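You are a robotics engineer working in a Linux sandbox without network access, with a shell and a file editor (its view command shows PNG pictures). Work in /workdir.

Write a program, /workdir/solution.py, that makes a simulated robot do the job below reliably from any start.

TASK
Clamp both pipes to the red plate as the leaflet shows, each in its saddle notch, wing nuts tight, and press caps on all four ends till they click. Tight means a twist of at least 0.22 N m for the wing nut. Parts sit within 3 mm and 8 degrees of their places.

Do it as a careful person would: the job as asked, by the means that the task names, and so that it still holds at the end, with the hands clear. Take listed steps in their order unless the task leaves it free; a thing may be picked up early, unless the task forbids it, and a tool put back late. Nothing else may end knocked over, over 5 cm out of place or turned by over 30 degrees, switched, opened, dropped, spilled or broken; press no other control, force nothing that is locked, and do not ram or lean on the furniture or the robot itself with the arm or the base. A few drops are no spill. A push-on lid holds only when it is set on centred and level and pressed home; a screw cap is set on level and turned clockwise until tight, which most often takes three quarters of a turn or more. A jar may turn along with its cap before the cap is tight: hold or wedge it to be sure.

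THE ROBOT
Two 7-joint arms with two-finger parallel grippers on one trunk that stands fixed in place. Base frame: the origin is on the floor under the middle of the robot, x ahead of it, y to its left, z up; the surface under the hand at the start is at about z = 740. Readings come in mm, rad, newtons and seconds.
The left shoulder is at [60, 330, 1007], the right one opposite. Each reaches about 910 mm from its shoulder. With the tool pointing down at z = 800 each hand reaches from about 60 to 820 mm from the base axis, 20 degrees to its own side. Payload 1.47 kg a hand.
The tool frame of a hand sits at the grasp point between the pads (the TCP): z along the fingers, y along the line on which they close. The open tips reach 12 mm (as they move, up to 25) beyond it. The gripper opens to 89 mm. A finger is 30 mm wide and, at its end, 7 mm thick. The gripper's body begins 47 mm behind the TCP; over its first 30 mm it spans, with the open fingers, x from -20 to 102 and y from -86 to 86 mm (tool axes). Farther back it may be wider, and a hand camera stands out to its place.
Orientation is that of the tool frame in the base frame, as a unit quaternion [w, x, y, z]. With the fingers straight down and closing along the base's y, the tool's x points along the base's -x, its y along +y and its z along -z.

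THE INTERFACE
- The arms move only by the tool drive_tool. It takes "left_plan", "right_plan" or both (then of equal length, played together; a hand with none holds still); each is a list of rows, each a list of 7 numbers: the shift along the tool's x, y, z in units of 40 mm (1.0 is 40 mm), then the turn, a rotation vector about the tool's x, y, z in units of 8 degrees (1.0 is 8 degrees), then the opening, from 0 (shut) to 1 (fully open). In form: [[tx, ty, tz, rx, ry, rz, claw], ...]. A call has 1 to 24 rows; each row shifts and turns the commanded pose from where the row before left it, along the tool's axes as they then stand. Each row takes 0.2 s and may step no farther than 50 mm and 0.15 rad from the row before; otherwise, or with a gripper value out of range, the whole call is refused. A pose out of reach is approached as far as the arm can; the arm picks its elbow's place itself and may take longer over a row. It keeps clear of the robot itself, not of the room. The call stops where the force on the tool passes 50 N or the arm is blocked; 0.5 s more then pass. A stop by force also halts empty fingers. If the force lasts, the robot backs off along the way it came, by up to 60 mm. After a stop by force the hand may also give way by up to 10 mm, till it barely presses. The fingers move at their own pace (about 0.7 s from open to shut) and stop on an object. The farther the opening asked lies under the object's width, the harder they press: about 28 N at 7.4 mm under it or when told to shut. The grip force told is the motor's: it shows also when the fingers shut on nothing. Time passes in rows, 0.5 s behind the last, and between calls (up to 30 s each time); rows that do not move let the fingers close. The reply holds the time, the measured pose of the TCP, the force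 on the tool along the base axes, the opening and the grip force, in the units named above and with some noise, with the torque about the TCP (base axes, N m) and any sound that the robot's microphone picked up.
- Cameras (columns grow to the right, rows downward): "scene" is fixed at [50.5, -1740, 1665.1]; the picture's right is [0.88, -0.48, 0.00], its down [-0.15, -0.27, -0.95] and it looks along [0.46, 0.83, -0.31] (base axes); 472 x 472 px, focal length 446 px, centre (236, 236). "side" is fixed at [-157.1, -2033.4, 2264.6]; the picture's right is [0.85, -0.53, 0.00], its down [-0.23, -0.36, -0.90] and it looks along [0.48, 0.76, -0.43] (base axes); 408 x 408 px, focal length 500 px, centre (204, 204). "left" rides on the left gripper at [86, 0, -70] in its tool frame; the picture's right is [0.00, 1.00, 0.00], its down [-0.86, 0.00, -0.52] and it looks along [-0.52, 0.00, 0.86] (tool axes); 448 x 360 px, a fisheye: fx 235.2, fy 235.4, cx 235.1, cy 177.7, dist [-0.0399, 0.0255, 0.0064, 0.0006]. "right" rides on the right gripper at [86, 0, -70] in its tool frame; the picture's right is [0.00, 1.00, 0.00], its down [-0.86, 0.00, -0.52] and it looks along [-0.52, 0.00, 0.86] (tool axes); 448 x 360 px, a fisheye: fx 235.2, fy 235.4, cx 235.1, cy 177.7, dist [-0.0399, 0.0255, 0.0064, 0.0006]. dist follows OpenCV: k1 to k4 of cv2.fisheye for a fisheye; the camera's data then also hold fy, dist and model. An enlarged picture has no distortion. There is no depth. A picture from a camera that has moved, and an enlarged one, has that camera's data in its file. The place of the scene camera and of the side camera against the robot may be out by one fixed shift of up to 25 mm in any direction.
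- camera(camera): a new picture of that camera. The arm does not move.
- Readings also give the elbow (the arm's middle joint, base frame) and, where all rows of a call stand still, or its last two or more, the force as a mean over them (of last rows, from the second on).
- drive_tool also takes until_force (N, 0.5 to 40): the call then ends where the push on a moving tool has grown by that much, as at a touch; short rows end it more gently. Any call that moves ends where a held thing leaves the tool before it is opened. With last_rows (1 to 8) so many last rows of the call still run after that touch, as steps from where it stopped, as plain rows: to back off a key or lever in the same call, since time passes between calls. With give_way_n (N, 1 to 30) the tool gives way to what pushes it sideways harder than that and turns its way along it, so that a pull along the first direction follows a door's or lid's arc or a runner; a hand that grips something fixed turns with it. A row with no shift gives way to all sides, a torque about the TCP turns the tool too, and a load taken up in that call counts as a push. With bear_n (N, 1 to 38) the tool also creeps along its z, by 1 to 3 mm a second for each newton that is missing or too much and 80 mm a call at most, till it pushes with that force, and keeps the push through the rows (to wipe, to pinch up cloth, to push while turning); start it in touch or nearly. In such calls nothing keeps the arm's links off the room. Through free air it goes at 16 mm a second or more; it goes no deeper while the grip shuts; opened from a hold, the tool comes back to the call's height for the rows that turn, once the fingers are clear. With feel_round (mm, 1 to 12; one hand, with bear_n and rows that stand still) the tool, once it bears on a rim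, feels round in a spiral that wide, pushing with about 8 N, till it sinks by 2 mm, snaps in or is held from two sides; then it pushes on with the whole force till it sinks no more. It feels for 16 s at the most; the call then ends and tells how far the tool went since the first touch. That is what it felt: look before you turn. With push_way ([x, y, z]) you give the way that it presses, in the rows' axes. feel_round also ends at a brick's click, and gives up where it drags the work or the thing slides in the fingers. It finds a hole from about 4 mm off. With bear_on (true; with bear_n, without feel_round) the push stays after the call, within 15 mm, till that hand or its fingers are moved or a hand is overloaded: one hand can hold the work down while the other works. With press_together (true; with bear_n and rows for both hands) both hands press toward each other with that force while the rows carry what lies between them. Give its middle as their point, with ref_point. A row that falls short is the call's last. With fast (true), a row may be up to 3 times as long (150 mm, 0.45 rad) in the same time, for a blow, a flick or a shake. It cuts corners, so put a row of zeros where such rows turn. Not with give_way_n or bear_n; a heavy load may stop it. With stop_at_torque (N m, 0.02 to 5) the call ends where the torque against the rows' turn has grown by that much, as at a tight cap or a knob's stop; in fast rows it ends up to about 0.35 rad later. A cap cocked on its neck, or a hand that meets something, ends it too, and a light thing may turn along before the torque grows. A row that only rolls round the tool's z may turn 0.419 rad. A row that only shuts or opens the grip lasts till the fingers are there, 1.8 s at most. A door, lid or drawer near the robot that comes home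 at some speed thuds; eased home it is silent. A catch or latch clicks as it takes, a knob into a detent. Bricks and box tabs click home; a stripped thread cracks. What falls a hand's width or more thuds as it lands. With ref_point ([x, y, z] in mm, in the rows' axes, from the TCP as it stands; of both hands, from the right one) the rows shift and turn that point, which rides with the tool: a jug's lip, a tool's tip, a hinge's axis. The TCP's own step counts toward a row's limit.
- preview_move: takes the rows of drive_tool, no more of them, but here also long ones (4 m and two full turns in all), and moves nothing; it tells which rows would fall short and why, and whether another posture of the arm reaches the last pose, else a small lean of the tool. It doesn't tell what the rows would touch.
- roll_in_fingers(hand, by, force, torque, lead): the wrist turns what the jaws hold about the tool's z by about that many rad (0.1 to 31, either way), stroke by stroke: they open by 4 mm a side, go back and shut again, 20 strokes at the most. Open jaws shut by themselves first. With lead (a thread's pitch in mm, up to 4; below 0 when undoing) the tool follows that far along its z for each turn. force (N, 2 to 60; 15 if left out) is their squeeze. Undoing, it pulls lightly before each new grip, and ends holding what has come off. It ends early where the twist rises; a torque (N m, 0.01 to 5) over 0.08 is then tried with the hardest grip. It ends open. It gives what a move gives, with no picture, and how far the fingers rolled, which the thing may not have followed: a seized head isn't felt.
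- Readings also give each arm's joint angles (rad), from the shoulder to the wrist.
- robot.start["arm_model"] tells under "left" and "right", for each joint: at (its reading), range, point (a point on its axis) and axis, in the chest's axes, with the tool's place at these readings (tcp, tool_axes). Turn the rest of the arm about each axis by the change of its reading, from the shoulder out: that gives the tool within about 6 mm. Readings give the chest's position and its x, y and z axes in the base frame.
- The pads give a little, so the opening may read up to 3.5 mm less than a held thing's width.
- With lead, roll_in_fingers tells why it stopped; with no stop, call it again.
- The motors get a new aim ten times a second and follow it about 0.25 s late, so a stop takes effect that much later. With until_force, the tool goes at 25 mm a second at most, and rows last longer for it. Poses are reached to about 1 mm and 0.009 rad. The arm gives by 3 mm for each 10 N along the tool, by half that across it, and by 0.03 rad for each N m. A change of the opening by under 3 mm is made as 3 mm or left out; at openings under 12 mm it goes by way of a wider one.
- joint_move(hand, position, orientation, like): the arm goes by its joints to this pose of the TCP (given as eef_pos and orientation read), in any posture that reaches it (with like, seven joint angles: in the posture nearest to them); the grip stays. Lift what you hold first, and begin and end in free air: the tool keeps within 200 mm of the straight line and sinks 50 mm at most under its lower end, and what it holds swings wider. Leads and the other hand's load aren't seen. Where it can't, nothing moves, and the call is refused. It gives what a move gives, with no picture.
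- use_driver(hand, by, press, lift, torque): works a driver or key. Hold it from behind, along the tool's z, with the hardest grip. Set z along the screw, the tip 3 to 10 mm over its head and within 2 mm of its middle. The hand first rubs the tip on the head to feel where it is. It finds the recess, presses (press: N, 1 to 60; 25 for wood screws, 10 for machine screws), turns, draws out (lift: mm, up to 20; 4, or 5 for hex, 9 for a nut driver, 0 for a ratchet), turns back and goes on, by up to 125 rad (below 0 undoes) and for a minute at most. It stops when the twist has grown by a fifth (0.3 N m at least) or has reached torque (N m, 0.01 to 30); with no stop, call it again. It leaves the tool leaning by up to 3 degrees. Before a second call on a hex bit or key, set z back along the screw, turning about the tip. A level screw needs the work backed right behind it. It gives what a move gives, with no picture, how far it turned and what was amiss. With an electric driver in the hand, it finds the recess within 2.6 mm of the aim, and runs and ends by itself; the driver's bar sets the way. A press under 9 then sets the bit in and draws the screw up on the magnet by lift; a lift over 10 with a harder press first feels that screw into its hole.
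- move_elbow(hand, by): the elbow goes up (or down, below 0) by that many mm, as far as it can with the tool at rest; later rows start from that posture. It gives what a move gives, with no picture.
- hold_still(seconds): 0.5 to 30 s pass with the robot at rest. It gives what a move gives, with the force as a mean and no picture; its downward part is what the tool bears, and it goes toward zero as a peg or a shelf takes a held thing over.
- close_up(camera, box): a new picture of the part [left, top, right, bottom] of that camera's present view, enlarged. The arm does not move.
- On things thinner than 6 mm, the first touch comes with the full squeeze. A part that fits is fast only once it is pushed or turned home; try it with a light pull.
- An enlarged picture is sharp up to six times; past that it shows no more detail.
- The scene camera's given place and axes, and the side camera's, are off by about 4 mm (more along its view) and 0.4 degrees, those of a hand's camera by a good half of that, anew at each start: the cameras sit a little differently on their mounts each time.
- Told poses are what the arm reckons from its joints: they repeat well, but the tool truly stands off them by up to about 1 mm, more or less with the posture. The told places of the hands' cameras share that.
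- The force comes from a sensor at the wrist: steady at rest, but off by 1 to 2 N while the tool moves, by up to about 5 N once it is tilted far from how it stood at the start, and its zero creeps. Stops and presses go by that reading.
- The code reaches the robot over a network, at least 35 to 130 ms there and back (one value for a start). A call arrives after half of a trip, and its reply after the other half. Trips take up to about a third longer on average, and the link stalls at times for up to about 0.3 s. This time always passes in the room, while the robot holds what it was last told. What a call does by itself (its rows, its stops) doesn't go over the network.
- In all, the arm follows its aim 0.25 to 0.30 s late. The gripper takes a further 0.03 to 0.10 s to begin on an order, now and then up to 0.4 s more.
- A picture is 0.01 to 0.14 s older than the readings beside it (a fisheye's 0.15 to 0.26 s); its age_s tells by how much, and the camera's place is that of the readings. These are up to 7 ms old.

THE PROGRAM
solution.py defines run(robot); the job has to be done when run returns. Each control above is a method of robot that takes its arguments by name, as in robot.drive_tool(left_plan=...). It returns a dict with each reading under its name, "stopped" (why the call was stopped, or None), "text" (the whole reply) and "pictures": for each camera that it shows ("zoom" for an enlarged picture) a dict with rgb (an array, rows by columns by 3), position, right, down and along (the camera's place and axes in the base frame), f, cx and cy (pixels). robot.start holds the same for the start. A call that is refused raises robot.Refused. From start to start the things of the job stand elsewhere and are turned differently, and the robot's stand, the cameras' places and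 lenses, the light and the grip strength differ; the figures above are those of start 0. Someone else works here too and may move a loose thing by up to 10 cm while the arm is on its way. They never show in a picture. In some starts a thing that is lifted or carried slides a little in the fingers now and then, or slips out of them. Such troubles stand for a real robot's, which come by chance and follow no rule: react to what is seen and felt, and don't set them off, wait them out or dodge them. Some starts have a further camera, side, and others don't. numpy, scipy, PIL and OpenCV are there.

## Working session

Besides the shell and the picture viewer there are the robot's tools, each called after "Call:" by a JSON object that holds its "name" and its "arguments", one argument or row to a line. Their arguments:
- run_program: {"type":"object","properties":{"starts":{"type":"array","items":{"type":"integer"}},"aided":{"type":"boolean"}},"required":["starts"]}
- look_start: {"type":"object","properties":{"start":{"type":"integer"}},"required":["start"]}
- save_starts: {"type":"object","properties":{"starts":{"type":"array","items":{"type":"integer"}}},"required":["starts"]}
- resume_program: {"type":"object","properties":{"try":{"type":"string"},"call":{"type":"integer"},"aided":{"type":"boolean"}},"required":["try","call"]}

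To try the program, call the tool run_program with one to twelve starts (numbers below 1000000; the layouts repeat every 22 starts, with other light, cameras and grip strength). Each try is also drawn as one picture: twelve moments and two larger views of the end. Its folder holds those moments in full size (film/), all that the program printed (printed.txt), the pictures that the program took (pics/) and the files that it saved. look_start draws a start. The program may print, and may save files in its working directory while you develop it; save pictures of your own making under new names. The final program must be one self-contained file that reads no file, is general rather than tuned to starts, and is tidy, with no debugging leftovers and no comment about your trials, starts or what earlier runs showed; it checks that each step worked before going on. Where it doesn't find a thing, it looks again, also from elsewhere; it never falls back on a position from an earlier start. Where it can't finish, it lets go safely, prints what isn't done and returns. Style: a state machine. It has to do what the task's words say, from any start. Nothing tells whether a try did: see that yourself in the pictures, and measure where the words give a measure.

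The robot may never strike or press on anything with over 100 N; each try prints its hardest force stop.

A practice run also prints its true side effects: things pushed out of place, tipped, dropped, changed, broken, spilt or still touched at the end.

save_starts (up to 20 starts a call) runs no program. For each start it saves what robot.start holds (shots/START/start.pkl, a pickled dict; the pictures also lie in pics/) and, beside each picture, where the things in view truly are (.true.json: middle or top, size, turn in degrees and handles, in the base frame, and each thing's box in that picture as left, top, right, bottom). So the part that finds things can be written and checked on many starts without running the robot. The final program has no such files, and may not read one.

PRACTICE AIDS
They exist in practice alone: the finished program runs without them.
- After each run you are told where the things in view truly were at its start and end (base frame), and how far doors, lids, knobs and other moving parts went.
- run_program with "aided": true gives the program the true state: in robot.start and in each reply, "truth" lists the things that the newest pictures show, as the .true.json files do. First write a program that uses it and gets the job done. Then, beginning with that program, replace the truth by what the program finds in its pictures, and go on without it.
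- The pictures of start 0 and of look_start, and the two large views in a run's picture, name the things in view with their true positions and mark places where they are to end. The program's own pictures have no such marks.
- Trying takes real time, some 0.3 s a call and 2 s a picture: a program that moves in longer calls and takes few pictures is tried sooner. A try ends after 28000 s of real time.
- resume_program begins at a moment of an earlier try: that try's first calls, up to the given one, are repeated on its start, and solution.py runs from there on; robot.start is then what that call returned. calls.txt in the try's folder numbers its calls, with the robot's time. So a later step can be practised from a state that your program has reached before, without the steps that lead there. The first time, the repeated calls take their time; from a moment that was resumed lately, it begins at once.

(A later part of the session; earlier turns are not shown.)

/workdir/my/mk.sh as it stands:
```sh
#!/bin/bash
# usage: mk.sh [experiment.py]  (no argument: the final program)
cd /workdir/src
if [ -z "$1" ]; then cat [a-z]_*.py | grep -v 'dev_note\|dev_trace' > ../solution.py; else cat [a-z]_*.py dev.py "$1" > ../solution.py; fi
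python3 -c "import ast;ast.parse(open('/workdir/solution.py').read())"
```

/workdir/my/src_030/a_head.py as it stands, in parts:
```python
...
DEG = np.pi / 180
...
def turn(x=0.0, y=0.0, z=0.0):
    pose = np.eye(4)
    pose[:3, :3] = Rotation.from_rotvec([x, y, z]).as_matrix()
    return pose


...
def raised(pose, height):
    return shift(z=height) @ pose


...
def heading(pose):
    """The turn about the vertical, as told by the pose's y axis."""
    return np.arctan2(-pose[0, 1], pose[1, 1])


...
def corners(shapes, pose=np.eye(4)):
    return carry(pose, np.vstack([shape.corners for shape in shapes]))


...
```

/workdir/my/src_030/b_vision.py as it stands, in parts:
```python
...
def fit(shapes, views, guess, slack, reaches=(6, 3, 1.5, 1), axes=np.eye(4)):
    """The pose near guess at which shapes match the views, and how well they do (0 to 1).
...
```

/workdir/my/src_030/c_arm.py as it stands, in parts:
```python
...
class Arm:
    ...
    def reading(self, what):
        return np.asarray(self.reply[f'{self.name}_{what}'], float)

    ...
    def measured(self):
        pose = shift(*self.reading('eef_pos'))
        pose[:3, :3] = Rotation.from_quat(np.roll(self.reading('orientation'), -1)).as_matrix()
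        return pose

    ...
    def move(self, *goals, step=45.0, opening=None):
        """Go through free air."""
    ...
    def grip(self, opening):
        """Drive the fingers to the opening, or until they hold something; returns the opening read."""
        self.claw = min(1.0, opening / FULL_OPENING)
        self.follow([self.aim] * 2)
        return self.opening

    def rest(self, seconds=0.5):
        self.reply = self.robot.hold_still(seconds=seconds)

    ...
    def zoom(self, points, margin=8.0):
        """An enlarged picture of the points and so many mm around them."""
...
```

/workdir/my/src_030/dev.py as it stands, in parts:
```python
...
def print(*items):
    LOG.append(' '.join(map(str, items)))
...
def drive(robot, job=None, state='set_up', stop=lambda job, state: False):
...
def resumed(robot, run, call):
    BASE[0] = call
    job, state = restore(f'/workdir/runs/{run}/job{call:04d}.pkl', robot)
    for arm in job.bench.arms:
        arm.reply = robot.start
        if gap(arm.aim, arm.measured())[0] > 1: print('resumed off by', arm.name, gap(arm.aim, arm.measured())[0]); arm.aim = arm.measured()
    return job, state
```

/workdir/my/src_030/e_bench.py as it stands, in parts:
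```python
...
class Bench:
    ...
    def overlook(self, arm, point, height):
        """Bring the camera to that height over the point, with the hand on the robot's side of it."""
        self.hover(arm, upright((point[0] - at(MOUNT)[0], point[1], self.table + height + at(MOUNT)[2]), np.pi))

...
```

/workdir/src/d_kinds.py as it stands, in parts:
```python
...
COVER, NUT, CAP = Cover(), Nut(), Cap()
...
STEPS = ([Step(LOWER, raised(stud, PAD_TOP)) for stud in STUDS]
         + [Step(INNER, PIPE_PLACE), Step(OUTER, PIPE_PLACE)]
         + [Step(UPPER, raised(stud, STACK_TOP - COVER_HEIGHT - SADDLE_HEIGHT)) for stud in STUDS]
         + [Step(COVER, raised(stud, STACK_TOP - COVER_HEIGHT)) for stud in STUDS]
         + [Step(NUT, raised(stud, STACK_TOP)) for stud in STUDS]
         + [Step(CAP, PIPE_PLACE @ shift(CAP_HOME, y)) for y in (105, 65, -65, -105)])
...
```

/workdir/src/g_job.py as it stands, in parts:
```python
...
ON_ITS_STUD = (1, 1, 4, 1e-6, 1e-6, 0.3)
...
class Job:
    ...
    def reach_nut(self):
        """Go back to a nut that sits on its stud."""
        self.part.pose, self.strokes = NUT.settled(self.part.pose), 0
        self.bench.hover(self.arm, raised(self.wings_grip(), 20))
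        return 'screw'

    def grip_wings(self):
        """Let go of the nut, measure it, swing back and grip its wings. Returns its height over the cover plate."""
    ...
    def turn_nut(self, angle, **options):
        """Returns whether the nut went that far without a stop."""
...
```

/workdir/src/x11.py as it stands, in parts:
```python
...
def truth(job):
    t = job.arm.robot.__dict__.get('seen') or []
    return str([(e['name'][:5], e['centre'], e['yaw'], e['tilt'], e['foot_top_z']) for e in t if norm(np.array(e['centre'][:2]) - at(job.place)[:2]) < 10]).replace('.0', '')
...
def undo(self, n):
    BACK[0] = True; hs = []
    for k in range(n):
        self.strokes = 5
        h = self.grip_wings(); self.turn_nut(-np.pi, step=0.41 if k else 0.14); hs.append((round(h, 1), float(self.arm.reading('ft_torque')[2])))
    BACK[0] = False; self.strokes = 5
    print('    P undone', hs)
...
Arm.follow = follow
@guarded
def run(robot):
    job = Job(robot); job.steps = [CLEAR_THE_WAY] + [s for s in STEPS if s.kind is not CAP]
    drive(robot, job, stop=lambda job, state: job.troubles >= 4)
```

Call:
{"name": "run_program", "arguments": {
  "starts": [27,49,71,93,115],
  "aided": true
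}}

```text
start 27: the program ran to its end; ended at 850 s after 540 calls; force stops 0; side effects: none; picture: runs/037_start27/film.png
truly, at the start (base frame, mm): 
truly, at the end (base frame, mm): clamp half middle [561.0, -35.0, 777.0], turned -90.0 degrees; clamp half middle [561.0, 135.0, 777.0], turned 90.0 degrees; short pipe middle [554.0, 50.0, 784.0], turned -90.0 degrees; long pipe middle [574.0, 50.0, 784.0], turned -90.0 degrees; clamp half middle [560.0, -35.0, 791.0], turned -90.0 degrees; clamp half middle [559.0, 135.0, 791.0], turned 90.0 degrees; cover plate middle [560.0, 135.0, 800.0], turned 90.0 degrees; cover plate middle [560.0, -35.0, 800.0], turned -90.0 degrees; wing nut middle [560.0, 135.0, 812.0], turned 131.0 degrees; wing nut middle [560.0, -35.0, 812.0], turned 123.0 degrees; pipe cap middle [461.0, -245.0, 758.0], turned -101.0 degrees; pipe cap middle [452.0, -288.0, 758.0], turned -101.0 degrees; pipe cap middle [444.0, -331.0, 758.0], turned -101.0 degrees; pipe cap middle [435.0, -374.0, 758.0], turned -101.0 degrees; parts board middle [458.0, -262.0, 748.0], turned -101.0 degrees; leaflet middle [866.0, 66.0, 873.0], turned -89.0 degrees
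STOP 540 end steps left 0 skipped 0

start 49: the program ran to its end; ended at 911 s after 583 calls; force stops 0; side effects: none; picture: runs/037_start49/film.png
truly, at the start (base frame, mm): 
truly, at the end (base frame, mm): clamp half middle [560.0, -35.0, 777.0], turned -90.0 degrees; clamp half middle [561.0, 135.0, 777.0], turned 90.0 degrees; short pipe middle [554.0, 50.0, 784.0], turned -90.0 degrees; long pipe middle [574.0, 50.0, 784.0], turned -90.0 degrees; clamp half middle [561.0, -35.0, 791.0], turned -90.0 degrees; clamp half middle [560.0, 135.0, 791.0], turned 90.0 degrees; cover plate middle [560.0, 135.0, 800.0], turned 90.0 degrees; cover plate middle [561.0, -35.0, 800.0], turned 90.0 degrees; wing nut middle [560.0, 135.0, 812.0], turned 133.0 degrees; wing nut middle [560.0, -35.0, 812.0], turned -54.0 degrees; pipe cap middle [461.0, -245.0, 758.0], turned -101.0 degrees; pipe cap middle [452.0, -288.0, 758.0], turned -101.0 degrees; pipe cap middle [444.0, -331.0, 758.0], turned -101.0 degrees; pipe cap middle [436.0, -374.0, 758.0], turned -101.0 degrees; parts board middle [458.0, -262.0, 748.0], turned -101.0 degrees; leaflet middle [866.0, 66.0, 873.0], turned -89.0 degrees
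set_down: the left arm was stopped: stopped in row 4 (left hand): the held thing left the tool; the commanded 
take: the wing nut no longer lies as it was seen
STOP 583 end steps left 0 skipped 0

start 71: the program ran to its end; ended at 869 s after 555 calls; force stops 0; side effects: none; picture: runs/037_start71/film.png
truly, at the start (base frame, mm): 
truly, at the end (base frame, mm): clamp half middle [560.0, -35.0, 777.0], turned -90.0 degrees; clamp half middle [561.0, 135.0, 777.0], turned 90.0 degrees; short pipe middle [554.0, 50.0, 784.0], turned -90.0 degrees; long pipe middle [574.0, 50.0, 784.0], turned -90.0 degrees; clamp half middle [561.0, -35.0, 791.0], turned -90.0 degrees; clamp half middle [561.0, 135.0, 791.0], turned 90.0 degrees; cover plate middle [561.0, 135.0, 800.0], turned 90.0 degrees; cover plate middle [561.0, -35.0, 800.0], turned -90.0 degrees; wing nut middle [560.0, 135.0, 812.0], turned 133.0 degrees; wing nut middle [560.0, -35.0, 812.0], turned 124.0 degrees; pipe cap middle [461.0, -245.0, 758.0], turned -101.0 degrees; pipe cap middle [452.0, -288.0, 758.0], turned -101.0 degrees; pipe cap middle [444.0, -331.0, 758.0], turned -101.0 degrees; pipe cap middle [436.0, -374.0, 758.0], turned -101.0 degrees; parts board middle [458.0, -262.0, 748.0], turned -101.0 degrees; leaflet middle [866.0, 66.0, 873.0], turned -89.0 degrees
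take: the lower saddle no longer lies as it was seen
STOP 555 end steps left 0 skipped 0

start 93: the program ran to its end; ended at 827 s after 549 calls; force stops 0; side effects: none; picture: runs/037_start93/film.png
truly, at the start (base frame, mm): 
truly, at the end (base frame, mm): clamp half middle [560.0, -35.0, 777.0], turned -90.0 degrees; clamp half middle [561.0, 136.0, 777.0], turned 90.0 degrees; short pipe middle [554.0, 50.0, 784.0], turned -90.0 degrees; long pipe middle [574.0, 50.0, 784.0], turned -90.0 degrees; clamp half middle [560.0, -35.0, 791.0], turned -90.0 degrees; clamp half middle [560.0, 135.0, 791.0], turned 90.0 degrees; cover plate middle [561.0, 135.0, 800.0], turned 90.0 degrees; cover plate middle [561.0, -35.0, 800.0], turned 90.0 degrees; wing nut middle [560.0, 135.0, 812.0], turned 134.0 degrees; wing nut middle [560.0, -35.0, 812.0], turned 127.0 degrees; pipe cap middle [461.0, -245.0, 758.0], turned -101.0 degrees; pipe cap middle [452.0, -288.0, 758.0], turned -101.0 degrees; pipe cap middle [444.0, -331.0, 758.0], turned -101.0 degrees; pipe cap middle [435.0, -374.0, 758.0], turned -101.0 degrees; parts board middle [458.0, -262.0, 748.0], turned -101.0 degrees; leaflet middle [866.0, 66.0, 873.0], turned -89.0 degrees
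STOP 549 end steps left 0 skipped 0

start 115: the program ran to its end; ended at 855 s after 547 calls; force stops 0; side effects: none; picture: runs/037_start115/film.png
truly, at the start (base frame, mm): 
truly, at the end (base frame, mm): clamp half middle [560.0, -35.0, 777.0], turned -90.0 degrees; clamp half middle [560.0, 135.0, 777.0], turned 90.0 degrees; short pipe middle [554.0, 50.0, 784.0], turned -90.0 degrees; long pipe middle [574.0, 50.0, 784.0], turned -90.0 degrees; clamp half middle [561.0, -35.0, 791.0], turned -90.0 degrees; clamp half middle [561.0, 135.0, 791.0], turned 90.0 degrees; cover plate middle [561.0, 135.0, 800.0], turned 90.0 degrees; cover plate middle [560.0, -35.0, 800.0], turned -90.0 degrees; wing nut middle [560.0, 135.0, 812.0], turned 134.0 degrees; wing nut middle [560.0, -35.0, 812.0], turned 130.0 degrees; pipe cap middle [461.0, -245.0, 758.0], turned -101.0 degrees; pipe cap middle [452.0, -288.0, 758.0], turned -101.0 degrees; pipe cap middle [444.0, -331.0, 758.0], turned -101.0 degrees; pipe cap middle [436.0, -374.0, 758.0], turned -101.0 degrees; parts board middle [458.0, -262.0, 748.0], turned -101.0 degrees; leaflet middle [866.0, 66.0, 873.0], turned -89.0 degrees
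take: the wing nut no longer lies as it was seen
STOP 547 end steps left 0 skipped 0
```

```bash
cd /workdir; for r in runs/037_start*; do echo "== $r"; grep -h "    P \|start_nut $\|^    F \|stroke 1 " $r/log.txt | cut -c1-260; done
```

```text
== runs/037_start115
[329 t69] start_nut 
    F 13 {'until_force': 3} [559.7 136.1 837.2] -76 [ 0.1  0.8 -0.2] [-0.09  0.01  0.01] None stopped in row 9 (left hand): the force on the tool changed by as much as was asked; the commanded pose now lies on the row's line, as far along as the tool got
    F 36 {'bear_n': 4} [559.  134.5 836.2] 34 [-2.8  1.4  3.7] [-0.07  0.02  0.04] None None
    stroke 1 7.58 0.98 d [-0.09  0.17  0.27] r [-0.    0.    0.19]
    P gripped [('clamp', [560, 135, 777], 90, 0, [770, 784]), ('clamp', [561, 135, 791], 90, 180, [784, 798]), ('cover', [561, 135, 800], 90, 0, [797, 803]), ('wing ', [560, 135, 812], 151, 0, [802, 822])]
    P first -29 [0.33, 0.34, 0.39, 0.36, 0.41, 0.47] 4.5 [-1.   0.8 -0.4]
    P after [('clamp', [560, 135, 777], 90, 0, [770, 784]), ('clamp', [561, 135, 791], 90, 180, [784, 798]), ('cover', [561, 135, 800], 90, 0, [797, 802]), ('wing ', [560, 135, 812], 134, 0, [802, 822])]
[446 t89] start_nut 
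    F 13 {'until_force': 3} [560.1 -34.7 837.4] -91 [ 0.1  0.3 -0.4] [-0.03  0.02  0.  ] None stopped in row 10 (left hand): the force on the tool changed by as much as was asked; the commanded pose now lies on the row's line, as far along as the tool got
    F 36 {'bear_n': 4} [559.8 -34.9 836.1] 19 [-3.2  2.7  3.5] [-0.01  0.06  0.04] None None
    stroke 1 7.86 1.00 d [0.06 0.29 1.18] r [-0.    0.    0.24]
    P gripped [('clamp', [560, -35, 777], -90, 0, [770, 784]), ('clamp', [561, -35, 791], -90, 180, [784, 798]), ('cover', [560, -35, 800], -90, 0, [797, 803]), ('wing ', [560, -35, 813], 147, 0, [802, 823])]
    P first 147 [0.26, 0.26, 0.32, 0.32, 0.36, 0.49] 4.5 [ 1.1 -0.5  0. ]
    P after [('clamp', [560, -35, 777], -90, 0, [770, 784]), ('clamp', [561, -35, 791], -90, 180, [784, 798]), ('cover', [560, -35, 800], -90, 0, [797, 803]), ('wing ', [560, -35, 812], 130, 0, [802, 823])]
== runs/037_start27
[332 t69] start_nut 
    F 13 {'until_force': 3} [559.6 136.6 837.4] -76 [-0.7 -0.6  0.1] [ 0.1  -0.13  0.  ] None stopped in row 10 (left hand): the force on the tool changed by as much as was asked; the commanded pose now lies on the row's line, as far along as the tool got
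    F 36 {'bear_n': 4} [559.2 135.5 836.2] 34 [-0.4 -2.3  3.4] [ 0.12 -0.05  0.02] None None
    stroke 1 7.48 0.98 d [ 0.86 -0.51  0.57] r [-0.    0.   -0.03]
    P gripped [('clamp', [561, 135, 777], 90, 0, [770, 784]), ('clamp', [559, 135, 791], 90, 180, [784, 798]), ('cover', [560, 135, 800], 90, 0, [797, 803]), ('wing ', [560, 135, 812], 153, 0, [802, 823])]
    P first -27 [0.31, 0.32, 0.35, 0.32, 0.36, 0.39, 0.45, 0.51] 4.3 [-0.5 -1.2 -0.2]
    P after [('clamp', [561, 135, 777], 90, 0, [770, 784]), ('clamp', [559, 135, 791], 90, 180, [784, 798]), ('cover', [560, 135, 800], 90, 0, [797, 802]), ('wing ', [560, 135, 812], 131, 0, [802, 822])]
[439 t86] start_nut 
    F 13 {'until_force': 3} [559.9 -33.8 837.8] -91 [-0.4 -0.8  0.3] [ 0.08 -0.02 -0.03] None stopped in row 9 (left hand): the force on the tool changed by as much as was asked; the commanded pose now lies on the row's line, as far along as the tool got
    F 36 {'bear_n': 4} [559.5 -34.5 836.7] 19 [-2.4 -1.1  4. ] [ 0.13 -0.03  0.03] None None
    stroke 1 7.67 1.00 d [ 0.39 -0.24  0.44] r [-0.    0.   -0.46]
    P gripped [('clamp', [561, -35, 777], -90, 0, [770, 784]), ('clamp', [560, -35, 791], -90, 180, [784, 798]), ('cover', [560, -35, 800], -90, 0, [797, 803]), ('wing ', [560, -35, 813], 142, 0, [802, 823])]
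    P first -38 [0.3, 0.29, 0.37, 0.38, 0.44, 0.45, 0.51] 4.3 [-1.1 -0.1  0. ]
    P after [('clamp', [561, -35, 777], -90, 0, [770, 784]), ('clamp', [560, -35, 791], -90, 180, [784, 798]), ('cover', [560, -35, 800], -90, 0, [797, 803]), ('wing ', [560, -35, 812], 123, 0, [802, 823])]
== runs/037_start49
[365 t79] start_nut 
    F 13 {'until_force': 3} [560.2 135.2 840.3] -76 [-0.6 -0.2  0. ] [ 0.04 -0.07 -0.02] None stopped in row 7 (left hand): the force on the tool changed by as much as was asked; the commanded pose now lies on the row's line, as far along as the tool got
    F 36 {'bear_n': 4} [559.9 134.8 832.3] 34 [-3.7  1.9  3.8] [0.06 0.03 0.02] None None
    stroke 1 7.40 1.00 d [ 0.34 -0.27  4.47] r [-0.   0.   0.4]
    P gripped [('clamp', [561, 135, 777], 90, 0, [770, 784]), ('clamp', [560, 135, 791], 90, 180, [784, 798]), ('cover', [560, 135, 800], 90, 0, [797, 803]), ('wing ', [560, 135, 812], 152, 0, [802, 823])]
    P first -28 [0.34, 0.33, 0.36, 0.37, 0.4, 0.43, 0.48] 4.5 [-0.1  0.   0.9]
    P after [('clamp', [561, 135, 777], 90, 0, [770, 784]), ('clamp', [560, 135, 791], 90, 180, [784, 798]), ('cover', [560, 135, 800], 90, 0, [797, 802]), ('wing ', [560, 135, 812], 133, 0, [802, 822])]
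[483 t99] start_nut 
    F 13 {'until_force': 3} [559.8 -34.9 837.2] -91 [-0.1  0.2  0.8] [-0.03 -0.07 -0.02] None stopped in row 10 (left hand): the force on the tool changed by as much as was asked; the commanded pose now lies on the row's line, as far along as the tool got
    F 36 {'bear_n': 4} [559.7 -34.8 836.4] 19 [-0.7  0.6  3.2] [ 0.03 -0.03 -0.02] None None
    stroke 1 7.38 1.00 d [0.33 0.05 0.77] r [-0.    0.   -0.17]
    P gripped [('clamp', [560, -35, 777], -90, 0, [770, 784]), ('clamp', [561, -35, 791], -90, 180, [784, 798]), ('cover', [561, -35, 800], 90, 0, [797, 803]), ('wing ', [560, -35, 813], -32, 0, [802, 823])]
    P first 148 [0.24, 0.23, 0.27, 0.31, 0.36, 0.4, 0.43, 0.47] 4.5 [-1.8  1.1  1.6]
    P after [('clamp', [560, -35, 777], -90, 0, [770, 784]), ('clamp', [561, -35, 791], -90, 180, [784, 798]), ('cover', [561, -35, 800], 90, 0, [797, 803]), ('wing ', [560, -35, 812], -54, 0, [802, 823])]
== runs/037_start71
[347 t72] start_nut 
    F 13 {'until_force': 3} [559.6 135.2 837.6] -76 [0.6 0.2 0. ] [-0.03  0.09  0.02] None stopped in row 9 (left hand): the force on the tool changed by as much as was asked; the commanded pose now lies on the row's line, as far along as the tool got
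    F 36 {'bear_n': 4} [559.3 134.8 836.5] 34 [-1.7  0.8  3.5] [-0.02  0.14  0.05] None None
    stroke 1 7.63 1.00 d [-0.12  0.02  0.67] r [-0.    0.    0.12]
    P gripped [('clamp', [561, 135, 777], 90, 0, [770, 784]), ('clamp', [561, 135, 791], 90, 180, [784, 798]), ('cover', [561, 135, 800], 90, 0, [797, 803]), ('wing ', [560, 135, 813], 155, 0, [802, 823])]
    P first -25 [0.26, 0.3, 0.37, 0.4, 0.36, 0.45, 0.45, 0.52] 4.4 [-0.8  0.1  1.2]
    P after [('clamp', [561, 135, 777], 90, 0, [770, 784]), ('clamp', [561, 135, 791], 90, 180, [784, 798]), ('cover', [561, 135, 800], 90, 0, [797, 802]), ('wing ', [560, 135, 812], 133, 0, [802, 822])]
[451 t89] start_nut 
    F 13 {'until_force': 3} [559.6 -36.1 840.7] -91 [ 0.8  0.1 -0.5] [-0.02  0.11  0.01] None stopped in row 8 (left hand): the force on the tool changed by as much as was asked; the commanded pose now lies on the row's line, as far along as the tool got
    F 36 {'bear_n': 4} [560.7 -34.8 834.9] 19 [-0.8  1.9  4.3] [0.04 0.15 0.04] None None
    stroke 1 7.65 1.00 d [-0.06  0.27  2.78] r [-0.    0.    0.58]
    P gripped [('clamp', [560, -35, 777], -90, 0, [770, 784]), ('clamp', [561, -35, 791], -90, 180, [784, 798]), ('cover', [561, -35, 800], -90, 0, [797, 803]), ('wing ', [560, -35, 813], 146, 0, [802, 823])]
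    P first 146 [0.27, 0.31, 0.37, 0.4, 0.43, 0.45, 0.45, 0.55] 4.4 [-0.6  0.4  0.7]
    P after [('clamp', [560, -35, 777], -90, 0, [770, 784]), ('clamp', [561, -35, 791], -90, 180, [784, 798]), ('cover', [561, -35, 800], -90, 0, [797, 803]), ('wing ', [560, -35, 812], 124, 0, [802, 823])]
== runs/037_start93
[333 t70] start_nut 
    F 13 {'until_force': 3} [560.3 135.8 837.9] -76 [-0.2 -0.4  0.1] [ 0.1  -0.08  0.01] None stopped in row 9 (left hand): the force on the tool changed by as much as was asked; the commanded pose now lies on the row's line, as far along as the tool got
    F 36 {'bear_n': 4} [560.3 135.5 836.9] 34 [-2.8  0.2  3.8] [ 0.07 -0.02  0.02] None None
    stroke 1 7.25 0.97 d [0.35 0.12 0.5 ] r [-0.    0.   -0.16]
    P gripped [('clamp', [561, 136, 777], 90, 0, [770, 784]), ('clamp', [560, 135, 791], 90, 180, [784, 798]), ('cover', [561, 135, 800], 90, 0, [797, 803]), ('wing ', [560, 135, 813], 154, 0, [802, 823])]
    P first -26 [0.28, 0.28, 0.33, 0.39, 0.4, 0.41, 0.47] 4.4 [-0.7 -0.7 -0.1]
    P after [('clamp', [561, 136, 777], 90, 0, [770, 784]), ('clamp', [560, 135, 791], 90, 180, [784, 798]), ('cover', [561, 135, 800], 90, 0, [797, 802]), ('wing ', [560, 135, 812], 134, 0, [802, 822])]
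[438 t87] start_nut 
    F 13 {'until_force': 3} [560.7 -34.2 838. ] -91 [-1.5  0.3 -0.9] [ 0.09 -0.07  0.  ] None stopped in row 9 (left hand): the force on the tool changed by as much as was asked; the commanded pose now lies on the row's line, as far along as the tool got
    F 36 {'bear_n': 4} [560.7 -34.3 837. ] 19 [-4.8  3.3  4.4] [0.07 0.01 0.04] None None
    stroke 1 7.60 1.00 d [0.22 0.53 0.88] r [-0.    0.   -0.01]
    P gripped [('clamp', [560, -35, 777], -90, 0, [770, 784]), ('clamp', [560, -35, 791], -90, 180, [784, 798]), ('cover', [561, -35, 800], 90, 0, [797, 803]), ('wing ', [560, -35, 813], 146, 0, [802, 823])]
    P first 146 [0.27, 0.31, 0.37, 0.41, 0.39, 0.45, 0.52] 4.4 [-0.5 -0.8  0.1]
    P after [('clamp', [560, -35, 777], -90, 0, [770, 784]), ('clamp', [560, -35, 791], -90, 180, [784, 798]), ('cover', [561, -35, 800], 90, 0, [797, 803]), ('wing ', [560, -35, 812], 127, 0, [802, 823])]
```

```bash
cd /workdir; python3 my/nuts2.py 029 031 032 034 036 037; ls runs/035_start12 runs/033_start12 | head -60; grep -h "stroke\|seat\|check" runs/035_start12/log.txt runs/037_start93/log.txt | cut -c1-120
```

```text
029_start12 0 ('l4', 'soft') ('l67', (-0.28, 0.8), [0.39, -0.54, 0.03]) ('l68', (1.37, 0.6), [1.0, -0.18, 1.6])
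029_start12 1 ('r4', 'HARD') ('l67', (-3.0, 5.8), [0.47, 0.18, -0.51]) ('l68', (1.29, 0.8), [0.84, 0.26, 0.94])
032_start27 0 ('l38', 'soft') ('l67', (-3.0, 4.8), [1.03, -0.04, 0.02]) ('l68', (1.24, 0.1), [0.32, 0.46, 1.42])
032_start27 1 ('l38', 'HARD') ('l67', (-3.0, 4.5), [0.94, 0.31, -0.03]) ('r68', (-3.0, 6.0), [0.47, -0.07, 1.89])
032_start85 0 ('l38', 'HARD') ('l67', (-3.0, 6.3), [-0.16, -0.47, -0.15]) ('l68', (-3.0, 5.6), [0.25, -0.15, -3.23])
034_start12 0 ('l4', 'soft') ('l67', (-3.0, 6.9), [0.25, 0.18, -0.07]) ('l68', (1.15, 0.8), [1.1, 0.05, 1.8])
034_start12 1 ('r38', 'soft') ('l67', (-3.0, 5.1), [0.24, 0.35, -0.14]) ('l68', (1.28, 0.7), [0.63, 0.1, 1.22])
034_start27 0 ('l38', 'soft') ('l67', (-3.0, 6.7), [0.89, 0.12, 0.31]) ('l68', (1.68, -0.2), [1.62, 0.11, 1.82])
034_start27 1 ('l38', 'HARD') ('l67', (-3.0, 4.3), [1.15, 0.26, 0.05]) ('l68', (1.63, -0.1), [0.42, 0.21, 1.53])
036_start12 0 ('l4', 'soft') ('l67', (-3.0, 6.2), [0.24, 0.08, -0.17]) ('l68', (1.48, 0.5), [0.77, -0.02, 1.67])
036_start12 1 ('r38', 'soft') ('l67', (-3.0, 5.6), [0.35, 0.23, -0.35]) ('l68', (-3.0, 5.5), [-0.15, 0.23, 1.32])
036_start27 0 ('l38', 'soft') ('l67', (-3.0, 4.8), [0.32, -0.23, 0.34]) ('l68', (1.33, 0.0), [0.29, -0.19, 1.97])
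036_start27 1 ('l38', 'soft') ('l67', (-3.0, 5.0), [1.02, -0.08, 0.09]) ('l68', (1.52, 0.1), [1.5, -0.13, 1.66])
036_start49 0 ('l38', 'soft') ('l67', (-3.0, 8.1), [0.37, -0.68, -0.13]) ('l68', (0.93, 1.1), [0.85, -0.25, 1.45])
036_start49 1 ('l38', 'HARD') ('l67', (-3.0, 6.2), [0.82, -0.33, -0.24]) ('l68', (-3.0, 5.7), [0.73, -0.41, 1.56])
037_start27 0 ('l38', 'soft') ('l67', (-3.0, 6.2), [-0.43, -0.2, 0.24]) ('l68', (1.61, 0.1), [0.67, 0.16, 1.9])
037_start27 1 ('l38', 'soft') ('l67', (2.48, -0.4), [0.74, -0.02, 0.51]) ('l68', (-3.0, 6.4), [0.48, -0.17, 1.78])
037_start49 0 ('l38', 'soft') ('l67', (-3.0, 6.1), [0.41, -0.04, 0.46]) ('l68', (-3.0, 7.0), [0.74, -0.3, 1.47])
037_start49 1 ('l38', 'soft') ('l67', (-3.0, 3.7), [0.79, -0.06, -0.12]) ('l68', (1.79, 0.8), [1.42, -0.25, 1.58])
soft cover z [1.2  1.42 1.61 1.87 2.05]
soft upper z [-0.65 -0.24 -0.06  0.33  0.51]
runs/033_start12:
calls.txt
film
film.png
job0079.pkl
job0083.pkl
job0098.pkl
job0101.pkl
job0197.pkl
job0201.pkl
job0216.pkl
job0219.pkl
job0310.pkl
job0317.pkl
log.txt
pics
printed.txt
solution.py
tiles00.png
tiles01.png
tiles02.png

runs/035_start12:
calls.txt
film
film.png
job0080.pkl
job0084.pkl
job0099.pkl
job0102.pkl
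job0119.pkl
job0124.pkl
job0143.pkl
job0147.pkl
job0161.pkl
job0165.pkl
job0180.pkl
job0184.pkl
job0198.pkl
job0202.pkl
job0216.pkl
job0221.pkl
job0339.pkl
job0343.pkl
job0358.pkl
job0361.pkl
job0482.pkl
job0489.pkl
log.txt
pics
printed.txt
solution.py
tiles00.png
tiles01.png
tiles02.png
tiles03.png
tiles04.png
    seat 0.36 [0.1 0.  0.6]
    check lower saddle d [ 0.18 -0.28 -0.43] r [ 0.    0.   -0.09] 1.00
    seat 0.44 [0.1 0.1 1.2]
    check lower saddle d [ 0.2  -0.95 -0.44] r [0.   0.   0.23] 0.99
    seat -3.00 [ 0.3 -0.5  4.5]
    seat -3.00 [-2.9  0.4  5. ]
    seat 0.43 [-0.1  0.1  0.7]
    seat -3.00 [-2.7  2.1  6.4]
    stroke 1 6.87 1.00 d [-0.39 -0.18  1.32] r [-0.    0.   -0.17]
    stroke 2 6.04 0.99 d [-0.42 -0.23 -0.83] r [ 0.   -0.    0.04]
    stroke 10 1.18 0.95 d [-0.33  0.21 -0.54] r [-0.   0.   0.3]
    stroke 11 0.47 0.98 d [-0.42 -0.07 -0.71] r [-0.   -0.    0.07]
    stroke 12 -0.08 0.98 d [-0.39  0.1  -0.56] r [-0.   -0.    0.17]
    stroke 13 -0.60 1.00 d [-0.62 -0.05  0.42] r [ 0.   -0.    0.55]
    check wing nut d [ 0.03 -0.04 -0.26] r [ -0.07  -0.1  -55.82] 0.70
    stroke 1 7.40 1.00 d [ 0.23 -0.09  2.42] r [-0.   -0.   -0.01]
    stroke 2 6.12 1.00 d [ 0.11  0.13 -1.28] r [ 0.    0.   -0.07]
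    stroke 10 0.99 0.99 d [ 0.3   0.1  -0.91] r [0.   0.   0.03]
    stroke 11 0.23 0.99 d [ 0.18 -0.1  -0.76] r [ 0.    0.   -0.33]
    stroke 12 -0.10 0.99 d [ 0.1  -0.17 -0.33] r [ 0.   -0.    0.06]
    stroke 13 -0.40 1.00 d [ 0.43 -0.23 -0.88] r [ 0.   -0.    0.54]
    check wing nut d [ 0.56  0.76 -0.52] r [-0.07  0.07 -0.55] 0.92
    seat -3.00 [-2.3  1.3  7.7]
    check lower saddle d [ 0.97 -0.12 -0.1 ] r [  0.     0.   179.66] 1.00
    seat -3.00 [-0.9  0.   4.8]
    check lower saddle d [ 0.26 -0.47 -0.  ] r [-0.    0.    0.15] 0.97
    seat 1.34
    check inner pipe d [-0.52  1.09  0.96] r [ 0.   -0.   -0.07] 1.00
    seat 0.27
    check outer pipe d [-1.    1.3  -0.28] r [-0.   -0.   -0.33] 0.56
    seat -3.00 [-2.7  0.8  6.7]
    check upper saddle d [0.79 0.18 0.15] r [  -0.     -0.   -179.88] 1.00
    seat -3.00 [-2.7  1.7  6. ]
    check upper saddle d [-0.25  0.37  0.03] r [-0.    0.   -0.15] 0.85
    seat 1.54 [-0.7 -0.3  0.1]
    check cover plate d [1.54 0.18 1.76] r [  -0.     -0.   -179.93] 0.89
    seat 2.60 [-0.4 -0.2  0. ]
    check cover plate d [1.18 0.08 1.95] r [  -0.     -0.   -179.76] 0.89
    stroke 1 7.25 0.97 d [0.35 0.12 0.5 ] r [-0.    0.   -0.16]
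    stroke 2 6.42 0.99 d [-0.07  0.23 -0.83] r [-0.   -0.   -0.23]
    stroke 11 0.44 0.99 d [ 0.25  0.04 -0.85] r [-0.   -0.   -0.07]
    stroke 12 0.45 1.00 d [-0.31 -0.18  0.87] r [ 0.   -0.   -0.05]
    check wing nut d [0.3  0.35 0.32] r [ 0.    0.   44.43] 0.93
    stroke 1 7.60 1.00 d [0.22 0.53 0.88] r [-0.    0.   -0.01]
    stroke 2 6.08 0.93 d [-0.14  0.26 -1.52] r [-0.   -0.   -0.71]
    stroke 11 0.94 0.94 d [ 0.    0.29 -0.53] r [-0.    0.    0.28]
    stroke 12 0.24 1.00 d [-0.33  0.12 -0.65] r [ 0.   -0.   -0.02]
    check wing nut d [0.18 0.11 0.31] r [ 0.    0.   36.73] 0.94
```

```bash
cd /workdir; for r in 036_start49 034_start27 032_start27 029_start12; do ls runs/$r/job*.pkl | tail -30 | xargs -n1 basename | tr '\n' ' '; echo; grep -n "tighten\|take cap" runs/$r/log.txt | head -4| cut -c1-60; tail -1 runs/$r/calls.txt | cut -c1-150; done
python3 - <<'EOF'
s=open('/workdir/src/x11.py').read()
s=s[:s.index('@guarded')]+'''@guarded
def run(robot):
    job, state = resumed(robot, RUN, CALL)
    nut = [p for p in job.bench.mounted if p.kind is NUT][-1]
    job.bench.mounted.remove(nut); job.part = nut; job.steps = [[s for s in STEPS if s.kind is NUT][1]]
    print('    P arm', job.arm.name)
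    job.arm.aim = job.arm.measured()
    job.bench.overlook(job.arm, nut.middle + (25, 0, 0), 210)
    v = job.arm.zoom(corners(NUT.marks, nut.pose))
    nut.pose, s = max((fit(NUT.marks, [v], nut.pose @ turn(z=a * DEG), ON_ITS_STUD) for a in range(0, 180, 30)), key=lambda e: e[1])
    drive(robot, job, 'reach_nut', stop=lambda job, state: job.troubles >= 2 or state in ('check', 'finish'))
'''
open('/workdir/src/x12.py','w').write(s)
EOF
```

```text
job0077.pkl job0082.pkl job0098.pkl job0101.pkl job0117.pkl job0120.pkl job0137.pkl job0141.pkl job0161.pkl job0168.pkl job0186.pkl job0192.pkl job0202.pkl job0207.pkl job0233.pkl job0237.pkl job0254.pkl job0258.pkl job0276.pkl job0280.pkl job0298.pkl job0302.pkl job0319.pkl job0323.pkl job0425.pkl job0429.pkl job0551.pkl job0558.pkl 
90:[406 t85] tighten 
105:[509 t102] tighten 
558 851.8 s close_up
job0137.pkl job0141.pkl job0159.pkl job0166.pkl job0174.pkl job0179.pkl job0199.pkl job0216.pkl job0229.pkl job0235.pkl job0245.pkl job0249.pkl job0273.pkl job0278.pkl job0295.pkl job0300.pkl job0318.pkl job0322.pkl job0340.pkl job0344.pkl job0362.pkl job0366.pkl job0369.pkl job0375.pkl job0377.pkl job0381.pkl job0487.pkl job0491.pkl job0589.pkl job0598.pkl 
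109:[462 t99] tighten 
138:[576 t116] tighten 
598 942.0 s close_up
job0260.pkl job0278.pkl job0282.pkl job0290.pkl job0295.pkl job0297.pkl job0305.pkl job0323.pkl job0329.pkl job0338.pkl job0343.pkl job0350.pkl job0355.pkl job0358.pkl job0362.pkl job0379.pkl job0385.pkl job0479.pkl job0483.pkl job0576.pkl job0583.pkl job0587.pkl job0628.pkl job0632.pkl job0674.pkl job0678.pkl job0718.pkl job0723.pkl job0763.pkl job0770.pkl 
102:[465 t88] tighten 
119:[565 t105] tighten 
125:[588 t109] take cap [ 465. -304.  760.] tilt 0 [('r', 21
152:[633 t115] take cap [ 449. -345.  760.] tilt 0 [('r', 21
770 1193.9 s close_up
job0135.pkl job0140.pkl job0142.pkl job0145.pkl job0160.pkl job0165.pkl job0190.pkl job0193.pkl job0210.pkl job0213.pkl job0232.pkl job0235.pkl job0253.pkl job0256.pkl job0272.pkl job0275.pkl job0365.pkl job0368.pkl job0385.pkl job0388.pkl job0479.pkl job0482.pkl job0522.pkl job0526.pkl job0567.pkl job0570.pkl job0614.pkl job0619.pkl job0658.pkl job0662.pkl 
88:[356 t76] tighten 
110:[474 t95] tighten 
114:[483 t97] take cap [ 381. -264.  760.] tilt 0 [('r', 21,
141:[527 t103] take cap [ 390. -307.  759.] tilt 0 [('r', 21
662 1084.5 s joint_move
```

```bash
cd /workdir; (cat src/x12.py; echo "RUN, CALL = '036_start49', 558") > src/x13.py; bash my/mk.sh x13.py
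```

```text
(no output)
```

Call:
{"name": "resume_program", "arguments": {
  "try": "036_start49",
  "call": 558,
  "aided": true
}}

```text
start 49: the program ran to its end; ended at 995 s after 104 calls; force stops 0; side effects: none; picture: runs/038_start49/film.png
truly, at the start (base frame, mm): 
truly, at the end (base frame, mm): clamp half middle [560.0, -35.0, 777.0], turned -91.0 degrees; clamp half middle [561.0, 135.0, 777.0], turned 89.0 degrees; short pipe middle [554.0, 50.0, 784.0], turned -91.0 degrees; long pipe middle [574.0, 50.0, 784.0], turned -90.0 degrees; clamp half middle [561.0, -35.0, 791.0], turned -91.0 degrees; clamp half middle [561.0, 135.0, 791.0], turned 89.0 degrees; cover plate middle [560.0, 135.0, 800.0], turned 90.0 degrees; cover plate middle [560.0, -35.0, 800.0], turned 89.0 degrees; wing nut middle [560.0, 135.0, 812.0], turned 129.0 degrees; wing nut middle [560.0, -35.0, 812.0], turned 124.0 degrees; pipe cap middle [461.0, -245.0, 758.0], turned -101.0 degrees; pipe cap middle [452.0, -288.0, 758.0], turned -101.0 degrees; pipe cap middle [444.0, -331.0, 758.0], turned -101.0 degrees; pipe cap middle [436.0, -374.0, 758.0], turned -101.0 degrees; parts board middle [458.0, -262.0, 748.0], turned -101.0 degrees; leaflet middle [866.0, 66.0, 873.0], turned -89.0 degrees
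resumed off by left 1.2086043382900833
STOP 662 check steps left 1 skipped 0
```

```bash
cd /workdir; cut -c1-300 runs/038_start49/log.txt
```

```text
resumed off by left 1.2086043382900833
    P arm left
[561 t6] reach_nut 
    stroke 1 0.19 0.94 d [-0.13  0.2  -0.17] r [-0.   -0.   -0.01]
[569 t7] tighten 
    stroke 2 0.15 0.99 d [0.16 0.1  0.87] r [-0.   0.   0.2]
    P gripped [('clamp', [560, -35, 777], -91, 0, [770, 784]), ('clamp', [561, -35, 791], -91, 180, [784, 798]), ('cover', [560, -35, 800], 90, 0, [798, 803]), ('wing ', [560, -35, 813], 152, 0, [803, 823])]
    P first 152 [0.63] 5.2 [-0.1 -1.1 -2.5]
    P undo 150 [0.01, -0.21, -0.2, -0.17, -0.17] 4.0 [ 0.1 -0.3 -0.2]
    stroke 6 0.20 1.00 d [0.2  0.22 0.05] r [ 0.    0.   -0.66]
    stroke 6 1.09 0.99 d [0.09 0.15 0.89] r [ 0.    0.   -0.06]
    P undone [(np.float64(0.2), -0.06), (np.float64(1.1), -0.05), (np.float64(1.9), -0.06), (np.float64(2.2), -0.07), (np.float64(3.3), -0.06)]
    stroke 9 0.91 0.95 d [ 0.82  0.3  -1.15] r [-0.    0.   -0.44]
    stroke 10 0.84 0.96 d [ 0.5  -0.22 -0.08] r [-0.    0.   -0.24]
    stroke 11 -0.02 0.97 d [ 0.59 -0.08 -0.86] r [0.   0.   0.18]
[646 t19] tighten 
    stroke 12 0.31 0.99 d [0.21 0.18 0.93] r [-0.    0.   -0.27]
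    P gripped [('clamp', [560, -35, 777], -91, 0, [770, 784]), ('clamp', [561, -35, 791], -91, 180, [784, 798]), ('cover', [560, -35, 800], 90, 0, [797, 803]), ('wing ', [560, -35, 813], 143, 0, [802, 823])]
    P first -37 [0.24, 0.28, 0.33, 0.44, 0.41, 0.43, 0.48] 4.5 [-0.4  0.1  0.3]
    P after [('clamp', [560, -35, 777], -91, 0, [770, 784]), ('clamp', [561, -35, 791], -91, 180, [784, 798]), ('cover', [560, -35, 800], 89, 0, [797, 803]), ('wing ', [560, -35, 812], 124, 0, [802, 823])]
STOP 662 check steps left 1 skipped 0
```

```bash
cd /workdir; python3 - <<'EOF'
s=open('/workdir/src/x12.py').read()
s=s[:s.index('@guarded')]+'''
def fine(self, n, step, label, top=0.68):
    arm, out = self.arm, []
    for k in range(n):
        self.turn_nut(step * DEG, step=0.03); t = [float(arm.reading('ft_torque')[2])]
        if arm.reply.get('heard'): print('    HEARD', arm.reply['heard'])
        for _ in range(2): arm.rest(); t.append(float(arm.reading('ft_torque')[2]))
        out.append((round(float(heading(arm.measured()) / DEG) % 180, 1), t[0], round(float(np.mean(t[1:])), 3), arm.opening))
        if t[0] > top and len(out) > 3 and out[-3][1] > top - 0.03: break
    print('    Q', label, out)
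@guarded
def run(robot):
    job, state = resumed(robot, RUN, CALL)
    arm = job.arm; arm.aim = arm.measured()
    for k in (1, 0):
        nut = [p for p in job.bench.mounted if p.kind is NUT][k]
        job.part = nut; job.steps = [[s for s in STEPS if s.kind is NUT][k]]
        job.bench.overlook(job.arm, nut.middle + (25, 0, 0), 210)
        v = job.arm.zoom(corners(NUT.marks, nut.pose))
        nut.pose, s = max((fit(NUT.marks, [v], nut.pose @ turn(z=a * DEG), ON_ITS_STUD) for a in range(0, 180, 30)), key=lambda e: e[1])
        job.reach_nut()
        undo(job, 4)
        for _ in range(3): job.grip_wings(); job.turn_nut(np.pi, step=0.3)
        job.grip_wings(); job.turn_nut(70 * DEG, step=0.14); job.grip_wings()
        fine(job, 6, 8, 'coarse'); fine(job, 70, 2, 'up')
        job.grip_wings(); print('    P', truth(job), round(heading(nut.pose) / DEG))
        fine(job, 40, -2.5, 'down')
        arm.grip(50); arm.move(raised(arm.aim, 45))
'''
open('/workdir/src/x13.py','w').write(s+"RUN, CALL = '036_start49', 558\n")
EOF
bash my/mk.sh x13.py
```

```text
(no output)
```

Call:
{"name": "resume_program", "arguments": {
  "try": "036_start49",
  "call": 558,
  "aided": true
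}}

```text
start 49: the program ran to its end; ended at 1283 s after 392 calls; force stops 0; side effects: none; picture: runs/039_start49/film.png
truly, at the start (base frame, mm): 
truly, at the end (base frame, mm): clamp half middle [560.0, -35.0, 777.0], turned -91.0 degrees; clamp half middle [561.0, 135.0, 777.0], turned 89.0 degrees; short pipe middle [554.0, 50.0, 784.0], turned -91.0 degrees; long pipe middle [574.0, 50.0, 784.0], turned -90.0 degrees; clamp half middle [561.0, -35.0, 791.0], turned -90.0 degrees; clamp half middle [561.0, 135.0, 791.0], turned 89.0 degrees; cover plate middle [560.0, 135.0, 800.0], turned 90.0 degrees; cover plate middle [560.0, -35.0, 800.0], turned 90.0 degrees; wing nut middle [560.0, 135.0, 812.0], turned 130.0 degrees; wing nut middle [560.0, -35.0, 813.0], turned 175.0 degrees; pipe cap middle [461.0, -245.0, 758.0], turned -101.0 degrees; pipe cap middle [452.0, -288.0, 758.0], turned -101.0 degrees; pipe cap middle [444.0, -331.0, 758.0], turned -101.0 degrees; pipe cap middle [436.0, -374.0, 758.0], turned -101.0 degrees; parts board middle [458.0, -262.0, 748.0], turned -101.0 degrees; leaflet middle [866.0, 66.0, 873.0], turned -89.0 degrees
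resumed off by left 1.0345035426375786
EXC Trouble the left arm fell short by 24 mm ['run:2332', 'run:2465', 'move:721']
```

```bash
cd /workdir; grep -v "stroke" runs/039_start49/log.txt | sed 's/np.float64//g' | cut -c1-2000
```

```text
resumed off by left 1.0345035426375786
    P undone [((0.1), -0.07), ((0.9), -0.01), ((1.9), -0.07), ((2.2), -0.06)]
    Q coarse [(72.6, 0.02, 0.01, 4.0), (64.8, 0.01, 0.005, 4.0), (56.8, 0.03, 0.02, 4.0), (48.8, 0.02, 0.01, 4.0), (40.6, 0.03, 0.02, 4.0), (32.9, 0.03, 0.015, 4.0)]
    Q up [(30.7, 0.04, 0.025, 4.0), (28.7, 0.04, 0.02, 4.0), (26.9, 0.04, 0.02, 4.0), (24.8, 0.04, 0.02, 4.0), (22.6, 0.03, 0.02, 4.0), (20.6, 0.03, 0.015, 4.0), (18.8, 0.03, 0.025, 4.0), (16.8, 0.04, 0.025, 4.0), (14.8, 0.04, 0.025, 4.0), (12.9, 0.04, 0.025, 4.0), (10.9, 0.04, 0.03, 4.0), (8.8, 0.04, 0.02, 4.0), (6.7, 0.05, 0.03, 4.0), (4.9, 0.05, 0.025, 4.0), (2.6, 0.09, 0.025, 4.0), (0.7, 0.05, 0.03, 4.0), (178.6, 0.07, 0.03, 4.0), (176.8, 0.06, 0.035, 4.0), (174.8, 0.07, 0.04, 4.0), (172.7, 0.08, 0.045, 4.0), (170.9, 0.07, 0.045, 4.0), (168.7, 0.13, 0.055, 4.0), (166.8, 0.09, 0.05, 4.0), (164.7, 0.12, 0.055, 4.0), (162.8, 0.12, 0.065, 4.0), (160.8, 0.12, 0.065, 4.0), (158.4, 0.16, 0.08, 4.0), (156.7, 0.15, 0.08, 4.0), (154.8, 0.17, 0.09, 4.0), (152.6, 0.19, 0.105, 4.0), (150.7, 0.22, 0.125, 4.0), (148.7, 0.25, 0.12, 4.0), (146.8, 0.21, 0.105, 4.0), (144.6, 0.24, 0.12, 4.0), (142.9, 0.23, 0.135, 4.0), (140.7, 0.24, 0.14, 4.0), (138.9, 0.27, 0.165, 4.0), (136.9, 0.32, 0.19, 4.0), (135.0, 0.33, 0.195, 4.0), (133.2, 0.34, 0.215, 4.0), (131.0, 0.38, 0.25, 4.5), (129.1, 0.39, 0.24, 4.0), (127.1, 0.45, 0.29, 4.5), (125.1, 0.45, 0.3, 4.5), (123.1, 0.48, 0.295, 4.5), (121.1, 0.55, 0.365, 4.5), (119.3, 0.53, 0.405, 4.5), (117.3, 0.61, 0.445, 4.5), (115.3, 0.59, 0.47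, 4.5), (113.3, 0.59, 0.53, 4.5), (111.6, 0.58, 0.51, 4.5), (109.7, 0.59, 0.545, 4.5), (107.5, 0.61, 0.575, 4.8), (105.9, 0.6, 0.585, 4.8), (103.8, 0.61, 0.595, 4.8), (101.7, 0.61, 0.6, 4.8), (99.7, 0.63, 0.61, 5.2), (97.9, 0.63, 0.61, 5.2), (96.0, 0.65, 0.62, 5.2), (93.8, 0.68, 0.63, 5.5), (91.9, 0.65, 0.625, 5.5), (89.8, 0.69, 0.65, 6.0)]
    P [('clamp', [560, -35, 777], -91, 0, [770, 784]), ('clamp', [561, -35, 791], -91, 180, [784, 798]), ('cover', [560, -35, 800], 89, 0, [797, 802]), ('wing ', [560, -35, 812], 93, 0, [802, 822])] 3
    Q down [(94.8, -0.43, -0.33, 4.0), (97.2, -0.64, -0.565, 4.5), (99.5, -0.68, -0.59, 4.5), (102.0, -0.67, -0.575, 4.5), (104.3, -0.66, -0.595, 4.5), (106.8, -0.64, -0.545, 4.5), (109.5, -0.69, -0.545, 4.5), (112.3, -0.66, -0.505, 4.5), (114.7, -0.58, -0.35, 4.5), (117.5, -0.61, -0.305, 4.0), (119.7, -0.54, -0.28, 4.0), (122.4, -0.48, -0.305, 4.0), (125.0, -0.43, -0.265, 4.0), (127.4, -0.49, -0.265, 4.0), (130.1, -0.42, -0.23, 4.0), (132.7, -0.37, -0.21, 4.0), (135.0, -0.35, -0.19, 4.0), (137.4, -0.33, -0.175, 4.0), (140.3, -0.35, -0.16, 4.0), (142.6, -0.25, -0.125, 4.0), (145.1, -0.25, -0.135, 4.0), (147.4, -0.22, -0.135, 4.0), (150.1, -0.21, -0.135, 4.0), (152.7, -0.22, -0.12, 4.0), (154.9, -0.18, -0.12, 4.0), (157.9, -0.17, -0.1, 4.0), (160.2, -0.15, -0.095, 4.0), (162.6, -0.16, -0.095, 4.0), (165.3, -0.14, -0.12, 4.0), (167.8, -0.14, -0.095, 4.0), (170.2, -0.14, -0.085, 4.0), (172.8, -0.17, -0.085, 4.0), (174.8, -0.06, -0.075, 4.0), (174.8, -0.06, -0.05, 4.0), (174.8, -0.07, -0.06, 4.0), (174.8, -0.06, -0.055, 4.0), (174.8, -0.06, -0.065, 4.0), (175.0, -0.07, -0.06, 4.0), (175.0, -0.07, -0.06, 4.0), (175.0, -0.06, -0.06, 4.0)]
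    short [ -4.88  -1.33 -23.53] 17.92 [0.8 0.2 0.3] [ 1.45  1.53 -1.8   1.44  1.56  1.8   3.06]
    short [ -4.88  -1.23 -23.53] 17.92 [0.9 0.5 0.2] [ 1.45  1.53 -1.8   1.44  1.56  1.8   3.06]
EXC Trouble the left arm fell short by 24 mm ['run:2332', 'run:2465', 'move:721']
```

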